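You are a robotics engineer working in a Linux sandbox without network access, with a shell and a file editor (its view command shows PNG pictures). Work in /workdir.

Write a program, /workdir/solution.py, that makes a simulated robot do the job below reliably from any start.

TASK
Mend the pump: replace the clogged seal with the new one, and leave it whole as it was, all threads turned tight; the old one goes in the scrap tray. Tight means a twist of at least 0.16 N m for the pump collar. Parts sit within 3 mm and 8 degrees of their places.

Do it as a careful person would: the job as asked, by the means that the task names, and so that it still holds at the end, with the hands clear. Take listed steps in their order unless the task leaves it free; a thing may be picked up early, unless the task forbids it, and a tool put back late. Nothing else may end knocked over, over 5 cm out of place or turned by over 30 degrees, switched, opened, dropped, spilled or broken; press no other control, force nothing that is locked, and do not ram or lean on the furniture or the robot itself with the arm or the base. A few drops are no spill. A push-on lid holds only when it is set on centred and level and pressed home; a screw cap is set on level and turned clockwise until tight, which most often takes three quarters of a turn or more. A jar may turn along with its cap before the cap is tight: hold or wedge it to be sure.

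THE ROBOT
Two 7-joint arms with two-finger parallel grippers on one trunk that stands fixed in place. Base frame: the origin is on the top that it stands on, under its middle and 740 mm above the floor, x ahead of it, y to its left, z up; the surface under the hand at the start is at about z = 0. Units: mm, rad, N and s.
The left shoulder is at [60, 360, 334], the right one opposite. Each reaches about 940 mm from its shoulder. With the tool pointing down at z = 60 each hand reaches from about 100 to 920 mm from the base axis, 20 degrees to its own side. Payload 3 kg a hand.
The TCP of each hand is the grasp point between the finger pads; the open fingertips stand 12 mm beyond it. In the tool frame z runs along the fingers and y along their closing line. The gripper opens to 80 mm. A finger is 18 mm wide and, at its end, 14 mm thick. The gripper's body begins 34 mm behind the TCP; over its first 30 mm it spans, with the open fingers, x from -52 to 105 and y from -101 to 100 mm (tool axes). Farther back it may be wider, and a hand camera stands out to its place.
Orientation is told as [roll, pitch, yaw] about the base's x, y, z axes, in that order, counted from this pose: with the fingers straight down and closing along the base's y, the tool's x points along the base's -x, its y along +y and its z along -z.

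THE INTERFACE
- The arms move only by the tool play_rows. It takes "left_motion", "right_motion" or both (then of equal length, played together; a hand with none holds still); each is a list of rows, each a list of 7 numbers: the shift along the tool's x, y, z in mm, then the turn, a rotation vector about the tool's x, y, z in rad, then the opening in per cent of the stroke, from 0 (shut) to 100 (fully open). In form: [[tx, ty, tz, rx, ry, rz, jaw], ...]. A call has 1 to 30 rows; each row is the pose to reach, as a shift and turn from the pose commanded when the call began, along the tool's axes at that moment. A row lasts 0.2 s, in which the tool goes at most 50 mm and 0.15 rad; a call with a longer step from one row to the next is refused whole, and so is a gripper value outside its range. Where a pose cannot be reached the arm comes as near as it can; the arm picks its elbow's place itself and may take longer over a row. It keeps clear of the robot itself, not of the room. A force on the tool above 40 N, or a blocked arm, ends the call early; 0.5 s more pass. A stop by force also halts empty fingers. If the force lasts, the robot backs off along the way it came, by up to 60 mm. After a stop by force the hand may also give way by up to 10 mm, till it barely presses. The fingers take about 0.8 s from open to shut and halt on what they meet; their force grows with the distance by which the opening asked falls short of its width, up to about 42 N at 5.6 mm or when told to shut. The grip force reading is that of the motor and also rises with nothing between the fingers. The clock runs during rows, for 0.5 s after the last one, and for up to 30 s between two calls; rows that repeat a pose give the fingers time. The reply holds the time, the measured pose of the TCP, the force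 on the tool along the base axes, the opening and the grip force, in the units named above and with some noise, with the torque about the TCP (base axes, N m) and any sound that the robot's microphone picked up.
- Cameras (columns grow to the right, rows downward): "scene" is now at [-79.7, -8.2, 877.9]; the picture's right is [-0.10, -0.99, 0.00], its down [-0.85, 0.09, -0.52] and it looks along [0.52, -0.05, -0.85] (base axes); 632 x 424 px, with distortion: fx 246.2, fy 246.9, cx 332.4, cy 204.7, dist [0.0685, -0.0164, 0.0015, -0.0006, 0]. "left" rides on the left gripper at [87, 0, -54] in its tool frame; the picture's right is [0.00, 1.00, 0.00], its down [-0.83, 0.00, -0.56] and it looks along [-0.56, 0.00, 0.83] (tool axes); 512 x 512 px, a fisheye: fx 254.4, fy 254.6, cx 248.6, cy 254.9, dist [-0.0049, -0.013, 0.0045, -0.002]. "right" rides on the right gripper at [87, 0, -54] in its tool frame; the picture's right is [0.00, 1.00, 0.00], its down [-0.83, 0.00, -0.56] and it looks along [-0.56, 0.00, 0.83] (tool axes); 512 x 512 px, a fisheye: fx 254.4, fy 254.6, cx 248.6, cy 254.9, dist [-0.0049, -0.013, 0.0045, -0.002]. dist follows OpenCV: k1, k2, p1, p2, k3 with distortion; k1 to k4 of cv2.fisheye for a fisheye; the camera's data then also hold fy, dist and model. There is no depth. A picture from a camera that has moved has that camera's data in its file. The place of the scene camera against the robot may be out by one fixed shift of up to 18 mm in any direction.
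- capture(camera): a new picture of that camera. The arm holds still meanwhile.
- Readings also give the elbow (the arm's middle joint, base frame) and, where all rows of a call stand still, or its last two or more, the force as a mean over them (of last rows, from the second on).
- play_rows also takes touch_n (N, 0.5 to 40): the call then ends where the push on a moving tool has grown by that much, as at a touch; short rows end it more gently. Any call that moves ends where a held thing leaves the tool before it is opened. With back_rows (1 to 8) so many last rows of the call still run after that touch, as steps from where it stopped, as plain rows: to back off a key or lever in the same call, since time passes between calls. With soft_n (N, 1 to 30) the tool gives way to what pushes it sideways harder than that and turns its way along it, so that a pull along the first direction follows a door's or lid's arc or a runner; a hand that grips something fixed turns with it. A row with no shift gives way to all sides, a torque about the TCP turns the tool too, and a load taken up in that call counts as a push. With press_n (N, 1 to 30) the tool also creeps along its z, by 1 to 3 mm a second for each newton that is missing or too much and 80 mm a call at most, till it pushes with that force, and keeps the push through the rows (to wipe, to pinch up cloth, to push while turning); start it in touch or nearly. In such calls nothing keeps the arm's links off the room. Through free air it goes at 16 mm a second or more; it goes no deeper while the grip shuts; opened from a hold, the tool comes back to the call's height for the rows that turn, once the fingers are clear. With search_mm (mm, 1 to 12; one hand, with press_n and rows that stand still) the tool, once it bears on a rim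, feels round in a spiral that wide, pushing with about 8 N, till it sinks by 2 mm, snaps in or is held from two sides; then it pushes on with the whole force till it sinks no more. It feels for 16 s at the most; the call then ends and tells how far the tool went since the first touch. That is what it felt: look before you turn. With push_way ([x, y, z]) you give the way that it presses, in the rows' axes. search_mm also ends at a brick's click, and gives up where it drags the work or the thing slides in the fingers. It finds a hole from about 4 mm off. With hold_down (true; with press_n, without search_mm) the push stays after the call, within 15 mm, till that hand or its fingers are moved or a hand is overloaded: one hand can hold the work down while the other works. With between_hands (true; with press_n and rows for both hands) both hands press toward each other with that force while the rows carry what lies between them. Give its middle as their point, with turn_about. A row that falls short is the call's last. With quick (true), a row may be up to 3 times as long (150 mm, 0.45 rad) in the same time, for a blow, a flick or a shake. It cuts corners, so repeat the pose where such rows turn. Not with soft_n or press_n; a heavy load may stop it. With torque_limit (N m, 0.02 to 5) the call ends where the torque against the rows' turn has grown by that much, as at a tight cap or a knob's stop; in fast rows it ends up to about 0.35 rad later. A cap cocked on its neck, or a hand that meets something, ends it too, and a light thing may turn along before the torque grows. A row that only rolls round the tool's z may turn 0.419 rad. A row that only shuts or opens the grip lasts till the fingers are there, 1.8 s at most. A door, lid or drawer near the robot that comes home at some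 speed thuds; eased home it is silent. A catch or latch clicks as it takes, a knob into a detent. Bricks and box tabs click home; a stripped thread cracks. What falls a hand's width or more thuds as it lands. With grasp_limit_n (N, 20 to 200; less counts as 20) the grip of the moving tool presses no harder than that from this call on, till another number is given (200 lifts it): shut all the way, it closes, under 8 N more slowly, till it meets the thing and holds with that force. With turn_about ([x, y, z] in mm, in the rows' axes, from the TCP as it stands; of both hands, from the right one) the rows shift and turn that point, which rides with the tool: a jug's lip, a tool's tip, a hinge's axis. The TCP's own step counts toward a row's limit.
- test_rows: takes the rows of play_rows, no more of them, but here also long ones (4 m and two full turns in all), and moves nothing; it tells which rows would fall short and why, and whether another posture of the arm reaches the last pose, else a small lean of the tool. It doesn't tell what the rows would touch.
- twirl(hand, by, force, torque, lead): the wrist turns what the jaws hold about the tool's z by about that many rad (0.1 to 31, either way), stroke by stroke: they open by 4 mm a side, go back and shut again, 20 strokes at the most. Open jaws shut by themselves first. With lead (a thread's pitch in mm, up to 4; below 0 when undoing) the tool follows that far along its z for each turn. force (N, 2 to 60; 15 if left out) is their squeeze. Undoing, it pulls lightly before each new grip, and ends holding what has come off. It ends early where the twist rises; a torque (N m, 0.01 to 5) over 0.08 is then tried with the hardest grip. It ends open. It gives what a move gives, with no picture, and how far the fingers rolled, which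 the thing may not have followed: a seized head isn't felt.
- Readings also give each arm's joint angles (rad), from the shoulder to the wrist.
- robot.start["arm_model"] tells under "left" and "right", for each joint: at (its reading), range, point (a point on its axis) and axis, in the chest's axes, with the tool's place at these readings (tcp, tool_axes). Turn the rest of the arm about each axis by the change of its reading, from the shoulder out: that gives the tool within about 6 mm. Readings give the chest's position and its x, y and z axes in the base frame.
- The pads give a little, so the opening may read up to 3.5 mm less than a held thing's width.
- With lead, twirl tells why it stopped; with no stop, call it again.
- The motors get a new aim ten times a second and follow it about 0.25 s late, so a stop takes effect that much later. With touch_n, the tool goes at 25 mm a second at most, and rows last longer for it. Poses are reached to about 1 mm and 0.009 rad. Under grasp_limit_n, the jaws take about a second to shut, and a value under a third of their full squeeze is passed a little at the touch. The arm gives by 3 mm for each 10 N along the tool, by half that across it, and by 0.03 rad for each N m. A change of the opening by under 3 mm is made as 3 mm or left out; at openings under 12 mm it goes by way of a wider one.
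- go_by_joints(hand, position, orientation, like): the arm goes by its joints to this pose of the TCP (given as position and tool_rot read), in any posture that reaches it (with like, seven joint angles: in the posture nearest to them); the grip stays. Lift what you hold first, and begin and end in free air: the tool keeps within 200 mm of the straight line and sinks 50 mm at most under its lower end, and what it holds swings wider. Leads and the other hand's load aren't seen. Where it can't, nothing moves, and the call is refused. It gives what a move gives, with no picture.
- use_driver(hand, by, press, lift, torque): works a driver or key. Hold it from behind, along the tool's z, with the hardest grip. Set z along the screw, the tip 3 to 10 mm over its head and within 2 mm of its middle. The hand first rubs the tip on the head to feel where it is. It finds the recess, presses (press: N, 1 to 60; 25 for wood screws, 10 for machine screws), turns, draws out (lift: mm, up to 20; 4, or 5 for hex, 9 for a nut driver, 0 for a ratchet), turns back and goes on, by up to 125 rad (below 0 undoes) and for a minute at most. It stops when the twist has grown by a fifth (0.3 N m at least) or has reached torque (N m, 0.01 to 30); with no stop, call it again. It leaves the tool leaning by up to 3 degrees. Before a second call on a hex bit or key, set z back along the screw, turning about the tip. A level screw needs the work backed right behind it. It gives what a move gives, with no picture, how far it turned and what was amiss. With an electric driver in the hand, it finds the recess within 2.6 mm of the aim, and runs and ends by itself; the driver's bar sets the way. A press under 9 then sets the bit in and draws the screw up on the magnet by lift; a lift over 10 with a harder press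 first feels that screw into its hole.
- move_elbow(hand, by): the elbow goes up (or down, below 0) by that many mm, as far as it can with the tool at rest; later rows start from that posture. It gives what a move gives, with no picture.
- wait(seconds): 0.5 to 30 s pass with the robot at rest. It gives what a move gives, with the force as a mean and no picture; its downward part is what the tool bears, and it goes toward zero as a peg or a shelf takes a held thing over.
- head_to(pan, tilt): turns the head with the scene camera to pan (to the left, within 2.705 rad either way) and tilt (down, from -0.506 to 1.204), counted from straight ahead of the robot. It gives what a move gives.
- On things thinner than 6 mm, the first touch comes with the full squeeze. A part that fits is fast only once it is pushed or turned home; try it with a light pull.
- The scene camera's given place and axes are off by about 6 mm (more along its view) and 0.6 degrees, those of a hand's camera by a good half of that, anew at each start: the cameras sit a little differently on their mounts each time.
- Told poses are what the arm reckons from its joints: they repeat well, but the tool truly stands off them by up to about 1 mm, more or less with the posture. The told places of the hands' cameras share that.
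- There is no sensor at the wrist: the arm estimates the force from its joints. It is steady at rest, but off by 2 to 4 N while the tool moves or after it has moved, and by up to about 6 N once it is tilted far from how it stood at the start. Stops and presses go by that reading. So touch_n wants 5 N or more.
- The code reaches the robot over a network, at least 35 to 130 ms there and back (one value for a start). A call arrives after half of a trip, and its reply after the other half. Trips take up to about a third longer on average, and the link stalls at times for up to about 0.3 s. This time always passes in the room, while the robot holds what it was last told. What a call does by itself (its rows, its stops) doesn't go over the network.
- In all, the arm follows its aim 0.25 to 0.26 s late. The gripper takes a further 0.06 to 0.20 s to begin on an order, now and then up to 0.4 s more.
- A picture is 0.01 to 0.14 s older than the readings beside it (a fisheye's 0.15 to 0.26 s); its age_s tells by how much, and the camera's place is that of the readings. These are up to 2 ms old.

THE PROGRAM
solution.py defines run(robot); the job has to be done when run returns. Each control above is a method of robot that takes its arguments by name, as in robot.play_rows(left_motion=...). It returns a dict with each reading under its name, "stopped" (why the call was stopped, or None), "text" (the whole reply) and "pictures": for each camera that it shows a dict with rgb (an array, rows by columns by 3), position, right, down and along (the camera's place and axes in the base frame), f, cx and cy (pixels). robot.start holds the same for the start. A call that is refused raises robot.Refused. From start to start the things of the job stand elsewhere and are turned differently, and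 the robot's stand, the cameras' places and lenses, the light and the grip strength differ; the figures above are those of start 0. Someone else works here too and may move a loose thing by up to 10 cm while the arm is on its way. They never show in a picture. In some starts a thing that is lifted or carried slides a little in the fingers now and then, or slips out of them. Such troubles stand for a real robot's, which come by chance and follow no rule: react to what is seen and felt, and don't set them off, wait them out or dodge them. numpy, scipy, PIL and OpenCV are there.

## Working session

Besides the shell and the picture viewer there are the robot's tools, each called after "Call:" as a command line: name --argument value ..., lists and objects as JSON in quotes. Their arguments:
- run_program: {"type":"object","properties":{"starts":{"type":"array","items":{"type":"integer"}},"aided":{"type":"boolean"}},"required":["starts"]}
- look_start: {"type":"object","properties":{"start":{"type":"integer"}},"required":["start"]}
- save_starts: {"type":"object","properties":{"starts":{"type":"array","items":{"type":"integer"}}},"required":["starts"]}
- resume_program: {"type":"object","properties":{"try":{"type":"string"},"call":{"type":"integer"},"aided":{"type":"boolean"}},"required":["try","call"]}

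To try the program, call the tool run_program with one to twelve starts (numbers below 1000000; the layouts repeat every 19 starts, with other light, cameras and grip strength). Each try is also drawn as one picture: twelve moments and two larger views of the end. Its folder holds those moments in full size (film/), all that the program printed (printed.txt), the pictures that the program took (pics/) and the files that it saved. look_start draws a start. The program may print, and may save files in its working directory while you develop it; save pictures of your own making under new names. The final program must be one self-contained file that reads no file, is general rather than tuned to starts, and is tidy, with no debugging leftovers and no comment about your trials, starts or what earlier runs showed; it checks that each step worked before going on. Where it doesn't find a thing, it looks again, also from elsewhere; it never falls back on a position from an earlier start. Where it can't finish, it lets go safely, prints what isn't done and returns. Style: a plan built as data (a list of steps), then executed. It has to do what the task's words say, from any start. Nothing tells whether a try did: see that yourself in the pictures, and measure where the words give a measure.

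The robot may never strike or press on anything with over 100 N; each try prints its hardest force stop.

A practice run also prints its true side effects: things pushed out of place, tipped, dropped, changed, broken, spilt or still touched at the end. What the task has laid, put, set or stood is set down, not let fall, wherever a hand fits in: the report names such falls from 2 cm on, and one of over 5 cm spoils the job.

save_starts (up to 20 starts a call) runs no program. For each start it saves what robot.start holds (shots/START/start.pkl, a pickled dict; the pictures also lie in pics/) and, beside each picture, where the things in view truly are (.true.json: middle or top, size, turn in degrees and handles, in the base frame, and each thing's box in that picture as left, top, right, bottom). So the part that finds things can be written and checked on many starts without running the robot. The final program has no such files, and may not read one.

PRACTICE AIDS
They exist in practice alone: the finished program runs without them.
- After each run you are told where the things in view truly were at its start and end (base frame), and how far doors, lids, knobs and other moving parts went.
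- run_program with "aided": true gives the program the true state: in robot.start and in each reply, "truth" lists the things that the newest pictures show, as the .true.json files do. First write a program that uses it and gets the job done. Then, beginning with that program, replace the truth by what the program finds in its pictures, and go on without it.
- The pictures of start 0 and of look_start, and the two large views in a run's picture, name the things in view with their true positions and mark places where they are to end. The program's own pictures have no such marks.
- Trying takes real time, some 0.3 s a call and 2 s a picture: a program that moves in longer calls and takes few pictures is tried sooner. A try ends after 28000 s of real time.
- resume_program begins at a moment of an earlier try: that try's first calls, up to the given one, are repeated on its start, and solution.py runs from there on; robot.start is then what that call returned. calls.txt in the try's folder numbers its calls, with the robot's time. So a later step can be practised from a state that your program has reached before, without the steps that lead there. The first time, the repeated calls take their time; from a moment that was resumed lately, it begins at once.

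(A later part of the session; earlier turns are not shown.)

```bash
cd /workdir; cat src/d_plan.py
```

```text
# ------------------------------------------------------------------ planning of poses and ways

YAWS = np.arange(0, 360, 5) * DEG
SPOUT_YAWS = YAWS[np.abs(np.cos(YAWS)) > 0.75]    # those that keep the fingers off a spout at yaw 0
PITCHES = np.array([0, -15, 15, -30, -42, -51]) * DEG
STEEPEST = 30 * DEG      # at a higher pitch the hand's camera would meet the table
REST = np.array([0.64, -0.87, -0.79, 2.43, -0.58, 1.43, 0.16])    # either arm, out of the way with its tool down
CEILING = 560.0          # the hands stay under this
HOVER = 45.0             # how far over a grasp or a set-down the hand stops to look
PUMP = ("plunger", "head", "spring", "collar", "old seal", "new seal")


@dataclass
class Station:
    """A pose for one hand, with the postures from there out into free air."""
    hand: str
    point: np.ndarray
    axes: np.ndarray
    path: np.ndarray
    cost: float
    sweep: float = 0.0   # how far the hand can turn anticlockwise there
    rake: bool = False   # whether the fingers come wide open and along themselves, rather than from above

    @property
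    def way_out(self):
        """How the hand moves for each mm that it rises from here."""
        return self.axes[:, 2] / self.axes[2, 2] if self.rake else UP


@dataclass
class Hold:
    """A part in a hand: where its underside is and how it is turned, in the tool's axes."""
    name: str
    hand: str
    place: np.ndarray
    axes: np.ndarray
    rest: np.ndarray     # its axes when it is set down, but for a turn about the vertical
    fallen: bool

    @classmethod
    def of(cls, name, thing, hand, point, axes):
        """The hold of fingers that close on a thing, which draws it to their middle."""
        part, rest = PARTS[name], np.eye(3)
        place = axes.T @ (part.foot(thing.place, thing.axes) - point) * [1, 0, 1]
        if thing.fallen:
            place[1] = -axes[:, 1] @ thing.axes @ [part.lopsided, 0, part.height / 2]
            rest = turned([0, righting(name, thing, axes), 0]) @ about_z(-heading(axes)) @ thing.axes
        return cls(name, hand, place, axes.T @ thing.axes, rest, thing.fallen)

    def thing(self, point, axes):
        """The part as it is at a pose of the tool."""
        own = axes @ self.axes
        return Thing(point + axes @ self.place - PARTS[self.name].foot(np.zeros(3), own), heading(own))

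    def balls(self):
        return PARTS[self.name].balls(self.place, self.axes)


def righting(name, thing, axes):
    """By how much a hand that takes a fallen part with these axes pitches to tip it a quarter turn toward upright.

    It is 0 where the hand has no room to pitch that far.
    """
    tilt, pitch = thing.lie[0] * DEG, math.asin(-axes[2, 0])
    way = -math.trunc(1.01 * math.cos(heading(axes) - thing.yaw)) if thing.on_side or name == "head" else 1
    if name == "spring" or not thing.on_side:    # either way will do
        way = abs(way) * np.sign(-10 * DEG - pitch)
    turn = np.clip(way * tilt, PITCHES.min() - pitch, STEEPEST - pitch)
    return turn * (abs(turn) > min(tilt, 90 * DEG) - 20 * DEG)


def other(hand):
    return HANDS[hand == "left"]


def motion(a, b):
    """The cost of going from one posture to another; rolling the forearm swings the hand about most."""
    change = a - b
    return np.abs(change) @ [1, 5, 1, 5, 10, 5, 1.5] + 3 * abs(change[0] + change[2])


class Planner:
    """Finds poses and ways that keep the arms off the things and off each other."""

    def __init__(self, start, room):
        self.room, self.random = room, np.random.default_rng(0)
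        self.arms = {hand: Arm(start["arm_model"][hand], np.array(start["chest position"])) for hand in HANDS}
        self.refused = {hand: np.empty((0, 3, 3)) for hand in HANDS}

    def boldly(self, plan, cautions=(1.0, 0.7, 0.4)):
        """What a plan finds; where that is nothing, it is tried again with narrower berths."""
        for self.room.caution in cautions:
            found = plan()
            if found:
                break
        self.room.caution = 1.0
        return found

    def slack(self, hand, q, balls, touch=(), beside=REST):
        """Room to spare toward each thing in each posture, with the other arm at rest or in the posture beside."""
        arm = self.arms[hand]
        outline = arm.balls(q, balls)
        neighbour = self.arms[other(hand)].balls(beside[None], gripper_balls(50))
        column, moving = outline[:1, :4], outline[:, np.sum(arm.link <= 2):]
        wrist = outline[:, np.sum(arm.link <= 4):]
        near, shoulder = wrist[:, :, None], outline[:, None, 4:7]
        own = np.linalg.norm(near[..., :3] - shoulder[..., :3], axis=-1) - near[..., 3] - shoulder[..., 3]
        point, axes = arm.tool(q)
        shunned = np.abs(self.marks(hand, q)[:, None] - self.refused[hand]).max((2, 3)).min(1, initial=100)
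        return np.column_stack([self.room.slack(moving, touch, len(balls) - len(GRIPPER)),
                                gaps(outline, neighbour) - 12, gaps(wrist, column) - 10, own.min((1, 2)) - 10,
                                shunned - 25, CEILING - point[:, 2], -100 * (axes[:, 2, 2] + 0.1)])

    def marks(self, hand, q):
        """Three points on the tool that tell its pose in each posture."""
        points = np.array([(0, 0, 0, 0), (0, 80, -60, 0), (80, 0, -60, 0)], float)
        return posed(points, *self.arms[hand].tool(q))[..., :3]

    def shun(self, hand, posture):
        """Keep away from a pose that the robot would not take."""
        self.refused[hand] = np.vstack([self.refused[hand], self.marks(hand, posture[None])])

    def stations(self, hand, points, axes, costs, balls, touch, ways_out, tries=400):
        """The sound ones among the poses, cheapest first.

        Each of ways_out is a rise and a retreat along the tool, made one after the other.
        """
        arm, points = self.arms[hand], np.broadcast_to(points, (len(axes), 3))
        costs, chosen = np.broadcast_to(costs, len(axes)), []
        for some in np.array_split(self.random.permutation(len(axes)), math.ceil(len(axes) / (3 * tries))):
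            if len(chosen) < tries / 4:
                slack = self.room.slack(posed(balls, points[some], axes[some]), touch, len(balls) - len(GRIPPER))
                chosen.extend(some[slack.min(1) > 0])
        if not len(chosen):
            return []
        chosen = np.resize(chosen, tries)
        q, sound = arm.postures(points[chosen], axes[chosen], self.random)
        path = q[:, None]
        for rise, retreat in ways_out:
            chosen, path = chosen[sound], path[sound]
            if not len(chosen):
                return []
            more, sound = arm.follow(path[:, -1], rise * UP - retreat * axes[chosen, :, 2], steps=2)
            path, sound = np.concatenate([path, more[:, 1:]], 1), sound[:, -1]
        chosen, path = chosen[sound], path[sound]
        if not len(chosen):
            return []
        distinct = np.unique(np.column_stack([chosen, np.round(path[:, 0, :5] / 0.4)]), axis=0, return_index=True)[1]
        chosen, path = chosen[distinct], path[distinct]
        slack = self.slack(hand, path.reshape(-1, 7), balls, touch).reshape(len(path), -1).min(1)
        cost = costs[chosen] + np.maximum(15 - slack, 0) + self.strain(hand, path)
        return [Station(hand, points[chosen[i]], axes[chosen[i]], path[i], cost[i])
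                for i in np.argsort(cost) if slack[i] > 0]

    def strain(self, hand, path):
        """The cost of postures near the joints' limits, with a low elbow or with a rolled forearm."""
        arm, q = self.arms[hand], path[:, 0]
        axes, origins = arm.frames(q)
        elbow = axes[:, 3] @ arm.point[3] + origins[:, 3]
        return (60 * np.maximum(0.12 - arm.spare(path).min(1), 0) + np.maximum(630 - elbow[:, 2], 0) / 15
                + np.maximum(-60 - elbow[:, 0], 0) / 8 + 2 * np.abs(q[:, 4]) + 1.5 * np.abs(q[:, 2]))

    def lookouts(self, place, balls):
        """Stations from which a hand's camera looks down on a place, each from another side; balls go by hand."""
        x, y, z, yaw, pitch = combinations((-70, 0, 70), (-70, 0, 70), (70, 120, 190), YAWS[::3], PITCHES[:4])
        offsets, best = np.column_stack([x, y, z]), {}
        costs = np.linalg.norm(offsets - (70 if place[2] > 100 else 120) * UP, axis=1) / 3 + tilt_cost(pitch, 0) / 2
        chosen = costs + self.random.uniform(0, 60, len(costs)) < 60
        found = [station for hand in HANDS for station in self.stations(
            hand, place + offsets[chosen], facing(yaw, pitch)[chosen], costs[chosen], balls[hand], (), [], tries=800)]
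        for station in sorted(found, key=lambda station: station.cost):
            best.setdefault(tuple(station.axes[:2, 0] > 0), station)
        return list(best.values())

    def grasps(self, hand, name, pitch, roll=0.0):
        """Stations at which the hand can take a part."""
        part, thing = PARTS[name], self.room.things[name]
        yaws = (YAWS[::18] if thing.fallen else SPOUT_YAWS) if part.spout else YAWS[::1 + thing.on_side]
        axes, askew = facing(thing.yaw + yaws, pitch, roll), thing.on_side * np.abs(np.sin(2 * yaws))
        points = thing.place + max(part.grip, tip_height(part, pitch, roll)) * UP
        if thing.fallen:
            points = thing.place + np.maximum(part.depth(thing.axes), tip_height(part, pitch, roll)) * UP
            ahead, across = unit(axes[:, :, 0] * [1, 1, 0]), axes[:, :, 1] * [1, 1, 0]
            points = points + part.lopsided * (across @ thing.axes[:, :1]) * across
            # Grip it off its middle, so that the fingertips still clear the table once it is tipped.
            topward = max(17 - (part.height / 2 if thing.on_side else part.radius), 3.5)
            points = points - topward * np.sign([[righting(name, thing, tool)] for tool in axes]) * ahead
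        touch = PUMP if thing.site == "pump" else (name, "table", thing.site)
        rise = max(HOVER, CLEAR - thing.place[2]) if thing.site == "pump" else HOVER
        return self.stations(hand, points, axes, tilt_cost(pitch, roll) + 100 * askew,
                             gripper_balls(part.opening(thing.fallen)), touch, [(rise, 0)])

    def tips(self, name, pitches):
        """Stations from which a fallen part can be tipped toward upright."""
        grasps = [grasp for pitch in pitches for hand in HANDS for grasp in self.grasps(hand, name, pitch)]
        return [grasp for grasp in grasps if righting(name, self.room.things[name], grasp.axes)]

    def rakes(self, name):
        """Stations for a part in a tight spot: wide open fingers draw it in from a side, or take it by their edges."""
        part, thing = PARTS[name], self.room.things[name]
        far = max(80 - part.opening(thing.fallen, spare=8), 0) / 2
        bounds = np.transpose([(0, math.tau), (PITCHES.min(), STEEPEST), (-7, 7), (-far, far), (0, 1)])
        yaw, pitch, ahead, aside, share = self.random.uniform(*bounds, (30000, 5)).T
        low = np.maximum(part.depth(thing.axes), tip_height(part, pitch, 0))
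        high = part.depth(thing.axes) + 8 if thing.on_side else part.height + 3
        height = low + share * np.maximum(high - low, 3)
        points = thing.place + np.einsum("nij,jn->ni", about_z(yaw), [ahead, aside, height])
        costs = np.abs(ahead) + np.abs(aside) / 4 + 20 * thing.on_side * np.abs(np.sin(2 * (yaw - thing.yaw)))
        axes, balls, touch = facing(yaw, pitch), gripper_balls(80, 55, 30), (name, "table", thing.site)
        return [replace(station, rake=True) for hand in HANDS
                for station in self.stations(hand, points, axes, costs, balls, touch, [(0, HOVER)])]

    def set_down(self, hold, goal, posture, limit=np.inf):
        """The cheapest station for putting a held part at its goal that can be reached from the posture, or None."""
        name, part, jug = hold.name, PARTS[hold.name], self.room.things["jug"]
        places, touch, rise, costs = jug.place[None] + part.seat * UP, PUMP + ("jug",), CLEAR - part.seat, np.zeros(1)
        if goal == "tray":
            places, touch, rise = self.room.things["tray"].place[None] + TRAY_FLOOR * UP, ("tray", "table"), HOVER
        elif goal == "table":
            (places, costs), touch, rise = self.free_places(name, hold.fallen), ("table",), HOVER
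        elif hold.fallen:
            return None
        yaws = [self.room.things["plunger"].yaw] if goal == "pump" and part.spout else YAWS[::1 + (goal == "table")]
        index, yaws = combinations(range(len(places)), yaws)
        index, own = index.astype(int), about_z(yaws) @ hold.rest
        whim = np.cos(yaws - self.random.choice(YAWS))    # a fallen part is laid another way each time
        costs, axes = costs[index] + 15 * hold.fallen * whim, own @ hold.axes.T
        points = part.foot(places[index], own) - axes @ hold.place
        balls = np.vstack([gripper_balls(part.opening(hold.fallen)), hold.balls()])
        room, self.room = self.room, self.room.without(name)
        try:
            ends = self.stations(hold.hand, points, axes, costs, balls, touch, [(max(rise, HOVER), 0)],
                                 tries=int(np.clip(12 * len(index), 150, 900)))
            ends = [replace(end, cost=end.cost + motion(end.path[-1], posture)) for end in ends]
            return self.reachable([end for end in ends if end.cost < limit], posture, balls)
        finally:
            self.room = room

    def reachable(self, stations, posture, balls, beside=REST, tries=3):
        """The cheapest of the stations to which there is a way from the posture, or None."""
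        tried = []
        for station in sorted(stations, key=lambda station: station.cost):
            if len(tried) < tries and all(motion(station.path[-1], failed) > 8 for failed in tried):
                if self.route(station.hand, posture, station.path[-1], balls, beside):
                    return station
                tried.append(station.path[-1])
        return None

    def free_places(self, name, fallen):
        """Places on the table with room for a part, and what each costs; one that has fallen is given more room."""
        part, jug = PARTS[name], self.room.things["jug"]
        x, y = combinations(np.arange(90, 460, 15), np.arange(-390, 391, 15))
        places = np.column_stack([x, y, np.zeros(len(x))])
        room = self.room.without(name)
        spare = np.min(list(room.spare(places + 10 * UP).values()), 0) - max(part.radius, part.spout - 15)
        costs = (np.linalg.norm(places - jug.place, axis=1) / 15 + np.maximum(60 - spare, 0) / 3
                 + fallen * np.maximum(150 - spare, 0) / 2)
        if "leaflet" in room.things:
            costs += np.maximum(126 - room.distances("leaflet", places), 0) / 15
        best = [i for i in np.argsort(costs) if spare[i] > 28][:250]
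        return places[best], costs[best]

    def grasp(self, name, goal, postures):
        """The best grasp from which a part can go to its goal, or else to a better place on the table; or None."""
        return self.boldly(lambda: self.transfer(name, goal, postures) or self.transfer(name, "table", postures))

    def rake(self, name, postures):
        """A grasp that gets a part out of a tight spot, or None."""
        return self.boldly(lambda: self.first(name, self.rakes(name), postures), (0.7, 0.4, 0.2, 0.0))

    def transfer(self, name, goal, postures):
        """The best grasp from which a part can be brought to its goal, or None."""
        part, thing = PARTS[name], self.room.things[name]
        if thing.fallen and goal == "pump":
            return (self.first(name, self.tips(name, (PITCHES.min(), STEEPEST)), postures)
                    or self.first(name, self.tips(name, PITCHES[:-1]), postures))
        leans = [(pitch, 0.0) for pitch in PITCHES]
        if goal == "table" and not thing.fallen:
            leans += [(pitch, roll * DEG) for roll in (10, -10, 16, -16) for pitch in PITCHES[:4]]
        best, least = None, np.inf
        for pitch, roll in leans[:1] if name == "collar" and goal == "pump" else leans:
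            for hand in HANDS if least > tilt_cost(pitch, roll) + 20 else ():
                grasps = self.ranked(self.grasps(hand, name, pitch, roll), postures)
                for grasp in grasps[:4 if part.spout or thing.fallen else 1]:
                    cost = self.effort(name, grasp, goal, postures, least)
                    if cost < least:
                        best, least = grasp, cost
        return best

    def first(self, name, grasps, postures):
        """The cheapest of the grasps from which a part can be set down elsewhere on the table, or None."""
        cheapest = self.ranked(grasps, postures)[:6]
        return next((grasp for grasp in cheapest if self.effort(name, grasp, "table", postures) < np.inf), None)

    @staticmethod
    def ranked(grasps, postures):
        """The grasps, cheapest first, with the cost of getting to them."""
        for grasp in grasps:
            grasp.cost += 0.3 * motion(grasp.path[-1], postures[grasp.hand])
        return sorted(grasps, key=lambda grasp: grasp.cost)

    def effort(self, name, grasp, goal, postures, limit=np.inf):
        """The cost of bringing a part to its goal with a grasp; infinite if that cannot be done within the limit."""
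        hand, thing = grasp.hand, self.room.things[name]
        hold = Hold.of(name, thing, hand, grasp.point, grasp.axes)
        end = self.set_down(hold, goal, grasp.path[-1], limit - grasp.cost)
        opening = 80 if grasp.rake else PARTS[name].opening(thing.fallen)
        way = end and self.route(hand, postures[hand], grasp.path[-1], gripper_balls(opening))
        return grasp.cost + end.cost if way else np.inf

    def strokes(self, hand):
        """The station on the collar from which the hand can turn it farthest, or None."""
        arm, part = self.arms[hand], PARTS["collar"]
        point = self.room.things["jug"].place + (part.seat + part.grip) * UP
        balls, rise, step = gripper_balls(part.opening()), CLEAR - part.seat, 0.25
        found = self.stations(hand, point, facing(YAWS), 0, balls, PUMP, [(rise, 0)], tries=250)
        if not found:
            return None
        sound = True
        for end in (0, -1):
            path, fine = arm.follow(np.array([station.path[end] for station in found]), np.zeros(3), 16 * step, 16)
            roomy = self.slack(hand, path.reshape(-1, 7), balls, PUMP).min(1).reshape(len(path), -1) > 0
            sound = sound & fine & roomy & (arm.spare(path) > 0.03)
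        sweeps = (np.cumprod(sound, 1).sum(1) - 1) * step
        costs = [station.cost + 60 / max(sweep, 0.01) for station, sweep in zip(found, sweeps)]
        best = np.argmin(costs)
        return replace(found[best], sweep=sweeps[best], cost=costs[best]) if sweeps[best] > 0.6 else None

    def pulls(self):
        """Two stations, or None: one hand pulls the head off while the other holds the jug down."""
        things, part = self.room.things, PARTS["head"]
        head, jug, pairs = things["head"], things["jug"], []
        spots, wide, shut = (-38, -19, 0, 19, 38), gripper_balls(part.opening()), gripper_balls(0)
        x, y, yaw, pitch, roll = combinations(spots, spots, YAWS[::4], np.array([-58, -45, -30, 30, 45]) * DEG,
                                              np.array([-45, -25, 0, 25, 45]) * DEG)
        press = facing(yaw, pitch, roll)
        tips = jug.place + np.column_stack([x, y, np.full(len(x), 83)]) @ about_z(jug.yaw).T - 3 * press[:, :, 2]
        lean = 15 * (1 + press[:, 2, 2])
        for hand in HANDS:
            yaws, pitches = combinations(SPOUT_YAWS, PITCHES)
            pullers = self.stations(hand, head.place + part.grip * UP, facing(head.yaw + yaws, pitches),
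                                    tilt_cost(pitches, 0) / 2, wide, PUMP, [(PLUNGER_PLAY, 0), (30, 0)], tries=1500)
            things["head"] = Thing(head.place + PLUNGER_PLAY * UP, head.yaw)
            holders = self.stations(other(hand), tips, press, lean, shut, ("jug",), [(14, 0), (20, 40)], tries=4000)
            things["head"] = head
            if not pullers or not holders:
                continue
            pullers, holders = pullers[::1 + len(pullers) // 90], holders[::1 + len(holders) // 300]
            upper, lower = (np.array([station.path for station in stations]) for stations in (pullers, holders))
            closed = gripper_balls(2 * part.radius)
            moments = ((0, 4, wide), (4, 4, wide), (2, 0, closed), (2, 2, closed), (4, 0, closed))
            gap = np.min([gaps(self.arms[hand].balls(upper[:, i], balls),
                               self.arms[other(hand)].balls(lower[:, k], shut)) for i, k, balls in moments], 0)
            cost = np.add.outer([s.cost for s in pullers], [s.cost for s in holders]) + np.maximum(35 - gap, 0)
            pairs += [(cost[i, k], pullers[i], holders[k]) for i, k in np.argwhere(gap > 12)]
        tried = []
        for _, puller, holder in sorted(pairs, key=lambda pair: pair[0]):
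            if len(tried) < 8 and all(motion(holder.path[-1], failed) > 8 for failed in tried):
                if (self.route(holder.hand, REST, holder.path[-1], shut)
                        and self.route(puller.hand, REST, puller.path[-1], wide, holder.path[-1])):
                    return puller, holder
                tried.append(holder.path[-1])
        return None

    def route(self, hand, start, goal, balls, beside=REST, effort=120):
        """Postures that lead from start to goal through free air, as low as may be; None if there are none."""
        arm = self.arms[hand]
        floor = np.minimum(self.slack(hand, np.array([start, goal]), balls, beside=beside).min(0), 12) - 1

        def advance(a, b):
            """How far each line from a posture of a to one of b is free, as a share of it."""
            steps, done = 1 + (np.abs(b - a).max(1) / 0.04).astype(int), np.zeros(len(a), int)
            busy = np.arange(len(a))
            while len(busy):
                ahead = max(60 // len(busy), 3)
                shares = np.minimum((done[busy, None] + np.arange(1, ahead + 1)) / steps[busy, None], 1)
                lines = a[busy, None] + shares[..., None] * (b - a)[busy, None]
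                slack = self.slack(hand, lines.reshape(-1, 7), balls, beside=beside)
                free = (slack > floor).all(1).reshape(shares.shape)
                done[busy] += np.cumprod(free, 1).sum(1)
                busy = busy[free.all(1) & (done[busy] < steps[busy])]
            return np.minimum(done / steps, 1)

        def clear(a, b):
            return advance(a[None], b[None])[0] == 1

        def rise(q):
            path, sound = arm.follow(q[None], 320 * UP, steps=8)
            path = path[0, sound[0]]
            return path[:1 + np.cumprod(advance(path[:-1], path[1:]) == 1).sum()] if len(path) > 1 else path

        if clear(start, goal):
            return [goal]
        outs, ins = rise(start), rise(goal)
        for i, k in sorted(itertools.product(range(len(outs)), range(len(ins))), key=sum)[1:30]:
            if clear(outs[i], ins[k]):
                way = [*outs[:i + 1], *ins[k::-1]]
                break
        else:
            way = self.explore(arm, outs, ins, advance, effort)
        if way is None and effort and min(motion(start, REST), motion(goal, REST)) > 5:
            back = self.route(hand, start, REST, balls, beside)
            forth = back and self.route(hand, REST, goal, balls, beside)
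            way = forth and [start, *back, *forth]
        if way is None:
            return None
        short = [way.pop(0)]
        while way:
            reach = next(n for n in range(len(way) - 1, -1, -1) if n == 0 or clear(short[-1], way[n]))
            short.append(way[reach])
            way = way[reach + 1:]
        return short[1:]

    def explore(self, arm, outs, ins, advance, effort):
        """Grow a tree of free postures from each of two chains until they meet; return the way through."""
        trees = [[chain, np.arange(len(chain)) - 1] for chain in (outs, ins)]
        low = np.maximum(np.minimum(outs[0], ins[0]) - 0.9, arm.range[:, 0] + JOINT_SPARE)
        high = np.minimum(np.maximum(outs[0], ins[0]) + 0.9, arm.range[:, 1] - JOINT_SPARE)

        def grow(tree, aims, stride):
            nearest = np.linalg.norm(aims[:, None] - tree[0], axis=2).argmin(1)
            way = aims - tree[0][nearest]
            way *= stride / np.maximum(np.abs(way).max(1, keepdims=True), stride)
            share = advance(tree[0][nearest], tree[0][nearest] + way)
            fresh = tree[0][nearest] + share[:, None] * way
            tree[:] = np.vstack([tree[0], fresh]), np.r_[tree[1], nearest]
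            return fresh

        def branch(tree, index):
            return [] if index < 0 else branch(tree, tree[1][index]) + [tree[0][index]]

        for turn in range(effort):
            own, far = trees[turn % 2], trees[1 - turn % 2]
            seeds = own[0][self.random.integers(len(own[0]), size=12)]
            points, axes = arm.tool(seeds)
            points = points + self.random.normal(30 * UP, 50, (12, 3))
            axes = turned(self.random.normal(0, 0.3, (12, 3))) @ axes
            nearby = arm.solve(points, axes, seeds + self.random.normal(0, 0.15, (12, 7)), rounds=4, keep=0)[0]
            fresh = grow(own, np.vstack([nearby, self.random.uniform(low, high, (12, 7))]), 0.7)
            met = np.flatnonzero(np.abs(grow(far, fresh, 1.5) - fresh).max(1) < 1e-6)
            if len(met):
                first, second = (branch(tree, len(tree[0]) - len(fresh) + met[0]) for tree in trees)
                return first + second[-2::-1]
        return None


def tip_height(part, pitch, roll):
    """The least height of the TCP that keeps the leaning fingertips off the table."""
    corner = 9 * np.abs(np.sin(pitch)) + (part.radius + 19) * np.abs(np.sin(roll))
    return 1.5 + 12 * np.cos(pitch) * np.cos(roll) + corner


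def tilt_cost(pitch, roll):
    return (0.6 * np.abs(pitch) + 5 * np.abs(roll)) / DEG
```

```bash
cd /workdir; cat src/e_body.py src/f2_eyes.py
```

```text
# ------------------------------------------------------------------ moving the robot

class Body:
    """Moves the arms and keeps the latest readings."""

    def __init__(self, robot, planner):
        self.robot, self.planner, self.now = robot, planner, dict(robot.start)
        self.opening = {hand: min(self.now[hand + "_gripper_width"], 80.0) for hand in HANDS}
        self.load = {hand: np.empty((0, 4)) for hand in HANDS}
        self.aim = {hand: self.pose(hand)[1] for hand in HANDS}
        self.perch = {hand: self.pose(hand)[0] for hand in HANDS}    # where each hand was last in free air
        self.heard = ""

    def call(self, control, **arguments):
        reply = getattr(self.robot, control)(**arguments)
        self.now.update(reply)
        self.heard += " ".join(line for line in reply["text"].splitlines() if line.startswith("heard"))
        return reply

    def pose(self, hand):
        axes = Rotation.from_euler("xyz", self.now[hand + "_tool_rot"]).as_matrix() * [-1, 1, -1]
        return np.array(self.now[hand + "_position"], float), axes

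    def joints(self, hand):
        return np.array(self.now[hand + "_joint angles"], float)

    def postures(self):
        return {hand: self.joints(hand) for hand in HANDS}

    def width(self, hand):
        return self.now[hand + "_gripper_width"]

    def lift_force(self, hand):
        return self.now[hand + "_wrist_force"][2]

    def balls(self, hand):
        """The gripper and its load, in the tool's axes."""
        return np.vstack([gripper_balls(max(self.width(hand), self.opening[hand])), self.load[hand]])

    def play(self, hand, shifts, spins=0.0, **options):
        """Play rows of shifts (base axes) and turns about the vertical; tell whether they ran to their end."""
        start, axes = self.pose(hand)
        if Rotation.from_matrix(axes.T @ self.aim[hand]).magnitude() < 0.02:
            axes = self.aim[hand]
        spins = np.broadcast_to(spins, len(shifts))
        jaws = np.full(len(spins), self.opening[hand] / 0.8)
        rows = np.column_stack([np.array(shifts) @ axes, np.outer(spins, axes[2]), jaws])
        reply = self.call("play_rows", **{hand + "_motion": rows.tolist()}, **options)
        self.aim[hand] = axes if reply["stopped"] else about_z(spins[-1]) @ axes
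        if "out of reach" in reply["text"] and (spins.any() or math.dist(self.pose(hand)[0], start + shifts[-1]) > 5):
            self.planner.shun(hand, self.joints(hand))
            raise Trouble(f"the {hand} arm does not reach that far")
        return not reply["stopped"]

    def slide(self, hand, shift, pace=12.0, stay=0, **options):
        """Shift the hand by pace mm a row and hold it there for stay more rows."""
        rows = int(np.clip(math.ceil(np.linalg.norm(shift) / pace), 1, 30 - stay))
        return self.play(hand, np.outer(np.minimum(np.arange(1, rows + stay + 1) / rows, 1), shift), **options)

    def rise_to(self, hand, height, **options):
        if height > self.pose(hand)[0][2] + 1:
            self.slide(hand, (height - self.pose(hand)[0][2]) * UP, **options)

    def withdraw(self, hand):
        """Go back up to where the hand was last in free air."""
        shift = self.perch[hand] - self.pose(hand)[0]
        if shift[2] > 1:
            self.slide(hand, shift, pace=6)

    def spin(self, hand, angle, rise=0.0, pace=0.14, **options):
        """Turn the hand about the vertical; tell how far it went and whether it ran to its end."""
        before = self.pose(hand)[1]
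        shares = np.linspace(0, 1, 2 + int(abs(angle) / pace))[1:]
        free = self.play(hand, np.outer(shares, rise * UP), shares * angle, **options)
        return angle / 2 + wrap(heading(self.pose(hand)[1] @ before.T) - angle / 2), free

    def jaws(self, hand, opening, **options):
        if opening != self.opening[hand] or options:
            self.opening[hand] = opening
            self.play(hand, [np.zeros(3)], **options)

    def lower(self, hand, height, overrun=0.0, way_out=UP):
        """Go down in a line to a height of the TCP, or by overrun below it; return the height at which it ends.

        A touch ends the move. One that comes early is tried again, as the force reading may mislead.
        """
        for _ in range(4):
            top = self.pose(hand)[0][2]
            brisk = np.arange(5, top - height - 5, 5)[:20]
            done = brisk[-1] if len(brisk) else 0
            drops = np.r_[brisk, np.linspace(done, top - height + overrun, 9)[1:]]
            free = self.play(hand, np.outer(-drops, way_out), touch_n=7)
            reached = self.pose(hand)[0][2]
            if free or reached < height + 1.5 or reached > top - 1:
                break
        return reached

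    def hop(self, hand, posture, pose=None, splits=2):
        """Go to a posture, if need be in shorter hops; tell whether the robot would do it."""
        point, axes = pose or (value[0] for value in self.planner.arms[hand].tool(posture[None]))
        angles = Rotation.from_matrix(axes * [-1, 1, -1]).as_euler("xyz")
        try:
            stopped = self.call("go_by_joints", hand=hand, position=point.tolist(), orientation=angles.tolist(),
                                like=posture.tolist())["stopped"]
        except self.robot.Refused:
            if splits:
                halfway = (self.joints(hand) + posture) / 2
                return self.hop(hand, halfway, None, splits - 1) and self.hop(hand, posture, pose, splits - 1)
            self.planner.shun(hand, posture)
            return False
        self.aim[hand], self.perch[hand] = axes, self.pose(hand)[0]
        if stopped:
            raise Trouble(f"the {hand} arm was stopped on its way: {stopped}")
        return True

    def travel(self, hand, posture, pose=None):
        """Take the hand through free air to a posture, and there to the exact pose if one is given."""
        arm = self.planner.arms[hand]
        for _ in range(3):
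            start, hops = self.joints(hand), []
            route = self.planner.route(hand, start, posture, self.balls(hand), self.joints(other(hand))) or []
            for a, b in zip([start] + route, route):
                length = np.linalg.norm(np.diff(arm.tool(np.linspace(a, b, 9))[0], axis=0), axis=1).sum()
                count = 1 + int(max(np.abs((b - a) * [1, 1, 1, 1, 1, 1, 0.4]).max() / 0.8, length / 220))
                hops += list(np.linspace(a, b, count + 1)[1:])
            if hops and all(self.hop(hand, hop) for hop in hops[:-1]) and self.hop(hand, posture, pose):
                return
        raise Trouble(f"there is no free way for the {hand} arm")

    def approach(self, station, point=None, axes=None):
        """Go to the outer end of a station, or to a pose close to that."""
        arm = self.planner.arms[station.hand]
        low, high = arm.tool(station.path[[0, -1]])[0]
        point = station.point + high - low if point is None else point
        axes = station.axes if axes is None else axes
        self.travel(station.hand, arm.solve(point, axes, station.path[-1:])[0][0], (point, axes))

    def rest(self, *hands):
        """Take arms out of the way; where the other arm bars the way, that one goes first."""
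        for hand in hands:
            start, beside = self.joints(hand), self.joints(other(hand))
            if np.abs(start - REST).max() > 0.2:
                barred = not self.planner.route(hand, start, REST, self.balls(hand), beside, effort=0)
                if barred and np.abs(beside - REST).max() > 0.2:
                    self.travel(other(hand), REST)
                self.travel(hand, REST)

    def picture(self, camera):
        """A picture that is taken once everything has come to rest."""
        self.call("wait", seconds=0.5)
        return self.call("capture", camera=camera)["pictures"][camera]


# ------------------------------------------------------------------ finding the things

HEAD_TURNS = ((0.0, 1.15), (0.35, 1.0), (-0.35, 1.0))
TABLE_MIDDLE, TABLE_REACH = (250, 0, 0), (320, 440)
STRAY = 125.0            # how far round its last place a thing is sought
SURE_AFAR = {"jug": 0.3, "tray": 0.55, "new seal": 0.55, "leaflet": 0.2}
SURE_NEAR = {"jug": 0.28, "tray": 0.4, "head": 0.42, "spring": 0.41, "collar": 0.47, "old seal": 0.45, "new seal": 0.45}


class Eyes:
    """Finds the things: roughly with the scene camera, and exactly with the cameras on the hands."""

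    def __init__(self, body, room):
        self.body, self.room = body, room
        self.mounts = {}                  # place and axes of each hand's camera, in the tool's axes
        self.afar = {}                    # the things as the scene camera last saw them
        self.scene_shift = np.zeros(3)    # what its places are out by
        self.first = None                 # its picture before anything was touched
        self.mirages = []                 # places where a part was seen, but the fingers found none

    def calibrate(self, hand):
        """Find how a hand's camera sits, by the finger pads that it sees."""
        for opening in (80, 65, 50):
            self.body.jaws(hand, opening)
            view, (point, axes) = View(self.body.picture(hand)), self.body.pose(hand)
            view.position, view.axes = (view.position - point) @ axes, view.axes @ axes
            lines = pad_outline(self.body.width(hand))
            view.position = view.position - view.slide(lines, (12, 8, 15))
            for _ in range(2):
                shift, turn = view.settle(lines, view.position, (3, 2, 4, 0.006, 0.006, 0.006))
                view.position, view.axes = view.position - shift @ turn, view.axes @ turn
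            if view.match(lines) > 0.65:
                self.mounts[hand] = view.position, view.axes
                return
        raise Trouble(f"the {hand} camera does not show the fingers")

    def overview(self):
        """A picture of the scene without the arms."""
        view = View(self.body.picture("scene"))
        for hand, arm in self.body.planner.arms.items():
            view.hide_balls(arm.balls(self.body.joints(hand)[None], self.body.balls(hand))[0] + [0, 0, 0, 10])
        return view

    def close_view(self, hand, hold):
        """A picture from a hand, without the gripper and what it holds."""
        view, (point, axes) = View(self.body.picture(hand)), self.body.pose(hand)
        place, turn = self.mounts[hand]
        view.position, view.axes = point + axes @ place, turn @ axes.T
        view.hide_balls(posed(gripper_balls(self.body.width(hand)), point[None], axes[None])[0])
        if hold and hold.hand == hand:
            part = PARTS[hold.name]
            hull = np.vstack([ring(part.radius + 1, height, 16) for height in (-3, part.height)])
            view.hide(point + (hold.place + hull @ hold.axes.T) @ axes.T)
        return view

    def survey(self):
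        """Seek the things all over the table, turning the head for those that do not show."""
        for pan, tilt in HEAD_TURNS:
            self.body.call("head_to", pan=pan, tilt=tilt)
            view = self.first = self.overview()
            for name in SURE_AFAR.keys() - self.afar.keys():
                thing, score = spot(view, name, TABLE_MIDDLE, TABLE_REACH)
                if score > SURE_AFAR[name]:
                    self.afar[name] = thing
            if len(self.afar) == len(SURE_AFAR):
                break
        missing = SURE_AFAR.keys() - self.afar.keys() - {"leaflet"}
        if missing:
            raise Trouble(f"there is no {' and no '.join(sorted(missing))} to be seen")
        self.first.hide(self.afar["new seal"].place + np.vstack([ring(20, height, 12) for height in (0, 16)]))
        self.correct(np.zeros(3))

    def correct(self, shift):
        """Enter what the scene camera saw in the room, put right by the shift."""
        self.scene_shift = shift
        self.room.things.update({name: Thing(thing.place + shift, thing.yaw) for name, thing in self.afar.items()})

    def glance(self):
        """See from afar whether loose things were moved; enter and name those that were."""
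        view, moved = self.overview(), []
        for name in sorted(self.afar.keys() - {"jug"}):
            known = self.afar[name]
            found, score = spot(view, name, known.place, STRAY)
            if score > max(shows(view, name, known) + 0.3, SURE_AFAR[name]):
                self.afar[name], place = found, found.place + self.scene_shift
                if math.dist(place, self.room.things[name].place) > 10:
                    self.room.things[name] = Thing(place, found.yaw)
                    moved.append(name)
        return moved

    def changes(self, lost):
        """Places where a lost part may be: they look otherwise than at first, and nothing else is known to be there."""
        view, things = self.overview(), self.room.without(lost).things
        view.position = view.position + self.scene_shift
        view.hide(things["jug"].place + np.vstack([rim(60, 60, 0), rim(57, 57, 72), ring(20, CLEAR, 12)]))
        for name in PARTS.keys() & things.keys():
            part, axes = PARTS[name], things[name].axes
            view.hide_balls(part.balls(part.foot(things[name].place, axes), axes) + [0, 0, 0, 4])
        change = np.linalg.norm(blurred(view.rgb - self.first.rgb, 0.8), axis=-1)
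        change = np.maximum(change / np.median(change) - 2, 0) * view.shown * self.first.shown
        grid = combinations(about(TABLE_MIDDLE[0], TABLE_REACH[0], 5), about(0, TABLE_REACH[1] + 80, 5), [12]).T
        marks = np.maximum(sample(blurred(change, 2) - blurred(change, 5), view.project(grid[None]))[0], 0)
        marks *= np.exp(-np.linalg.norm(grid - self.room.things[lost].place, axis=1) / 400)
        places = []
        while marks.max() > 0.15 and len(places) < 3:
            near = np.linalg.norm(grid - grid[marks.argmax()], axis=1) < 50
            places.append(self.room.floor(np.average(grid[near], 0, marks[near])))
            marks[near] = 0
        return places

    def pump(self, view, reach):
        """Where the pump's axis is, or None if too little of it shows."""
        heights = {name: thing.place[2] for name, thing in self.room.things.items() if thing.site == "pump"}
        axis = self.room.things["jug"].place
        axis = axis + view.slide(pump_outline(view, axis, heights), (reach, reach, 0))
        for _ in range(2):
            axis = axis + view.settle(pump_outline(view, axis, heights), axis, (2, 2, 0, 0, 0, 0))[0]
        return axis if view.match(pump_outline(view, axis, heights)) > SURE_NEAR["jug"] else None

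    def tray(self, view):
        found, score = spot(view, "tray", self.room.things["tray"].place, STRAY)
        return found if score > SURE_NEAR["tray"] else None

    def part(self, view, name, lost):
        """Seek a part where it is thought to be, and then round about; None if it does not show.

        One that was lost may rest in any way. Less is asked of a likeness that is found where it is expected.
        """
        known, sure = self.room.things[name], SURE_NEAR[name] - 0.1 * lost
        lies, reach = ((UPRIGHT, *PARTS[name].lies), 30) if lost else ([known.lie], 12)
        found, score = self.candidate(view, name, known, reach, lies)
        score += 0.15 * (not lost and math.dist(found.place, known.place) < 4)
        if score < sure + 0.15 and (lost or not known.fallen):
            tiles = itertools.product(about(0, STRAY - 25, 50), about(0, STRAY - 25, 50), [0])
            guesses = [Thing(self.room.floor(known.place + tile), known.yaw) for tile in tiles]
            stray = max((self.candidate(view, name, guess, 25, [UPRIGHT]) for guess in guesses), key=itemgetter(1))
            if lost:
                stray = self.candidate(view, name, stray[0], 20, lies)
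            found, score = max((found, score), stray, key=itemgetter(1))
        return replace(found, place=self.room.floor(found.place)) if score > sure else None

    def candidate(self, view, name, near, reach, lies):
        """What looks most like a part within reach of a place, and its score: 0 where it cannot be that part."""
        found, score = sight_spring(view, near, reach) if name == "spring" else recognise(view, name, near, reach, lies)
        axis = found.place + np.outer((5, 13), UP)
        others = self.room.things.keys() - {name, "tray"}
        taken = robot_distance(axis).min() < -16 or any(self.room.distances(key, axis).min() < 4 for key in others)
        mirage = any(math.dist(found.place, place) < 8 for place in self.mirages)
        blue = shows(view, "new seal", found)
        miscoloured = name == "new seal" and blue < 0.05 or name == "old seal" and blue > -0.3
        return found, score * (not (taken or mirage or miscoloured))
```

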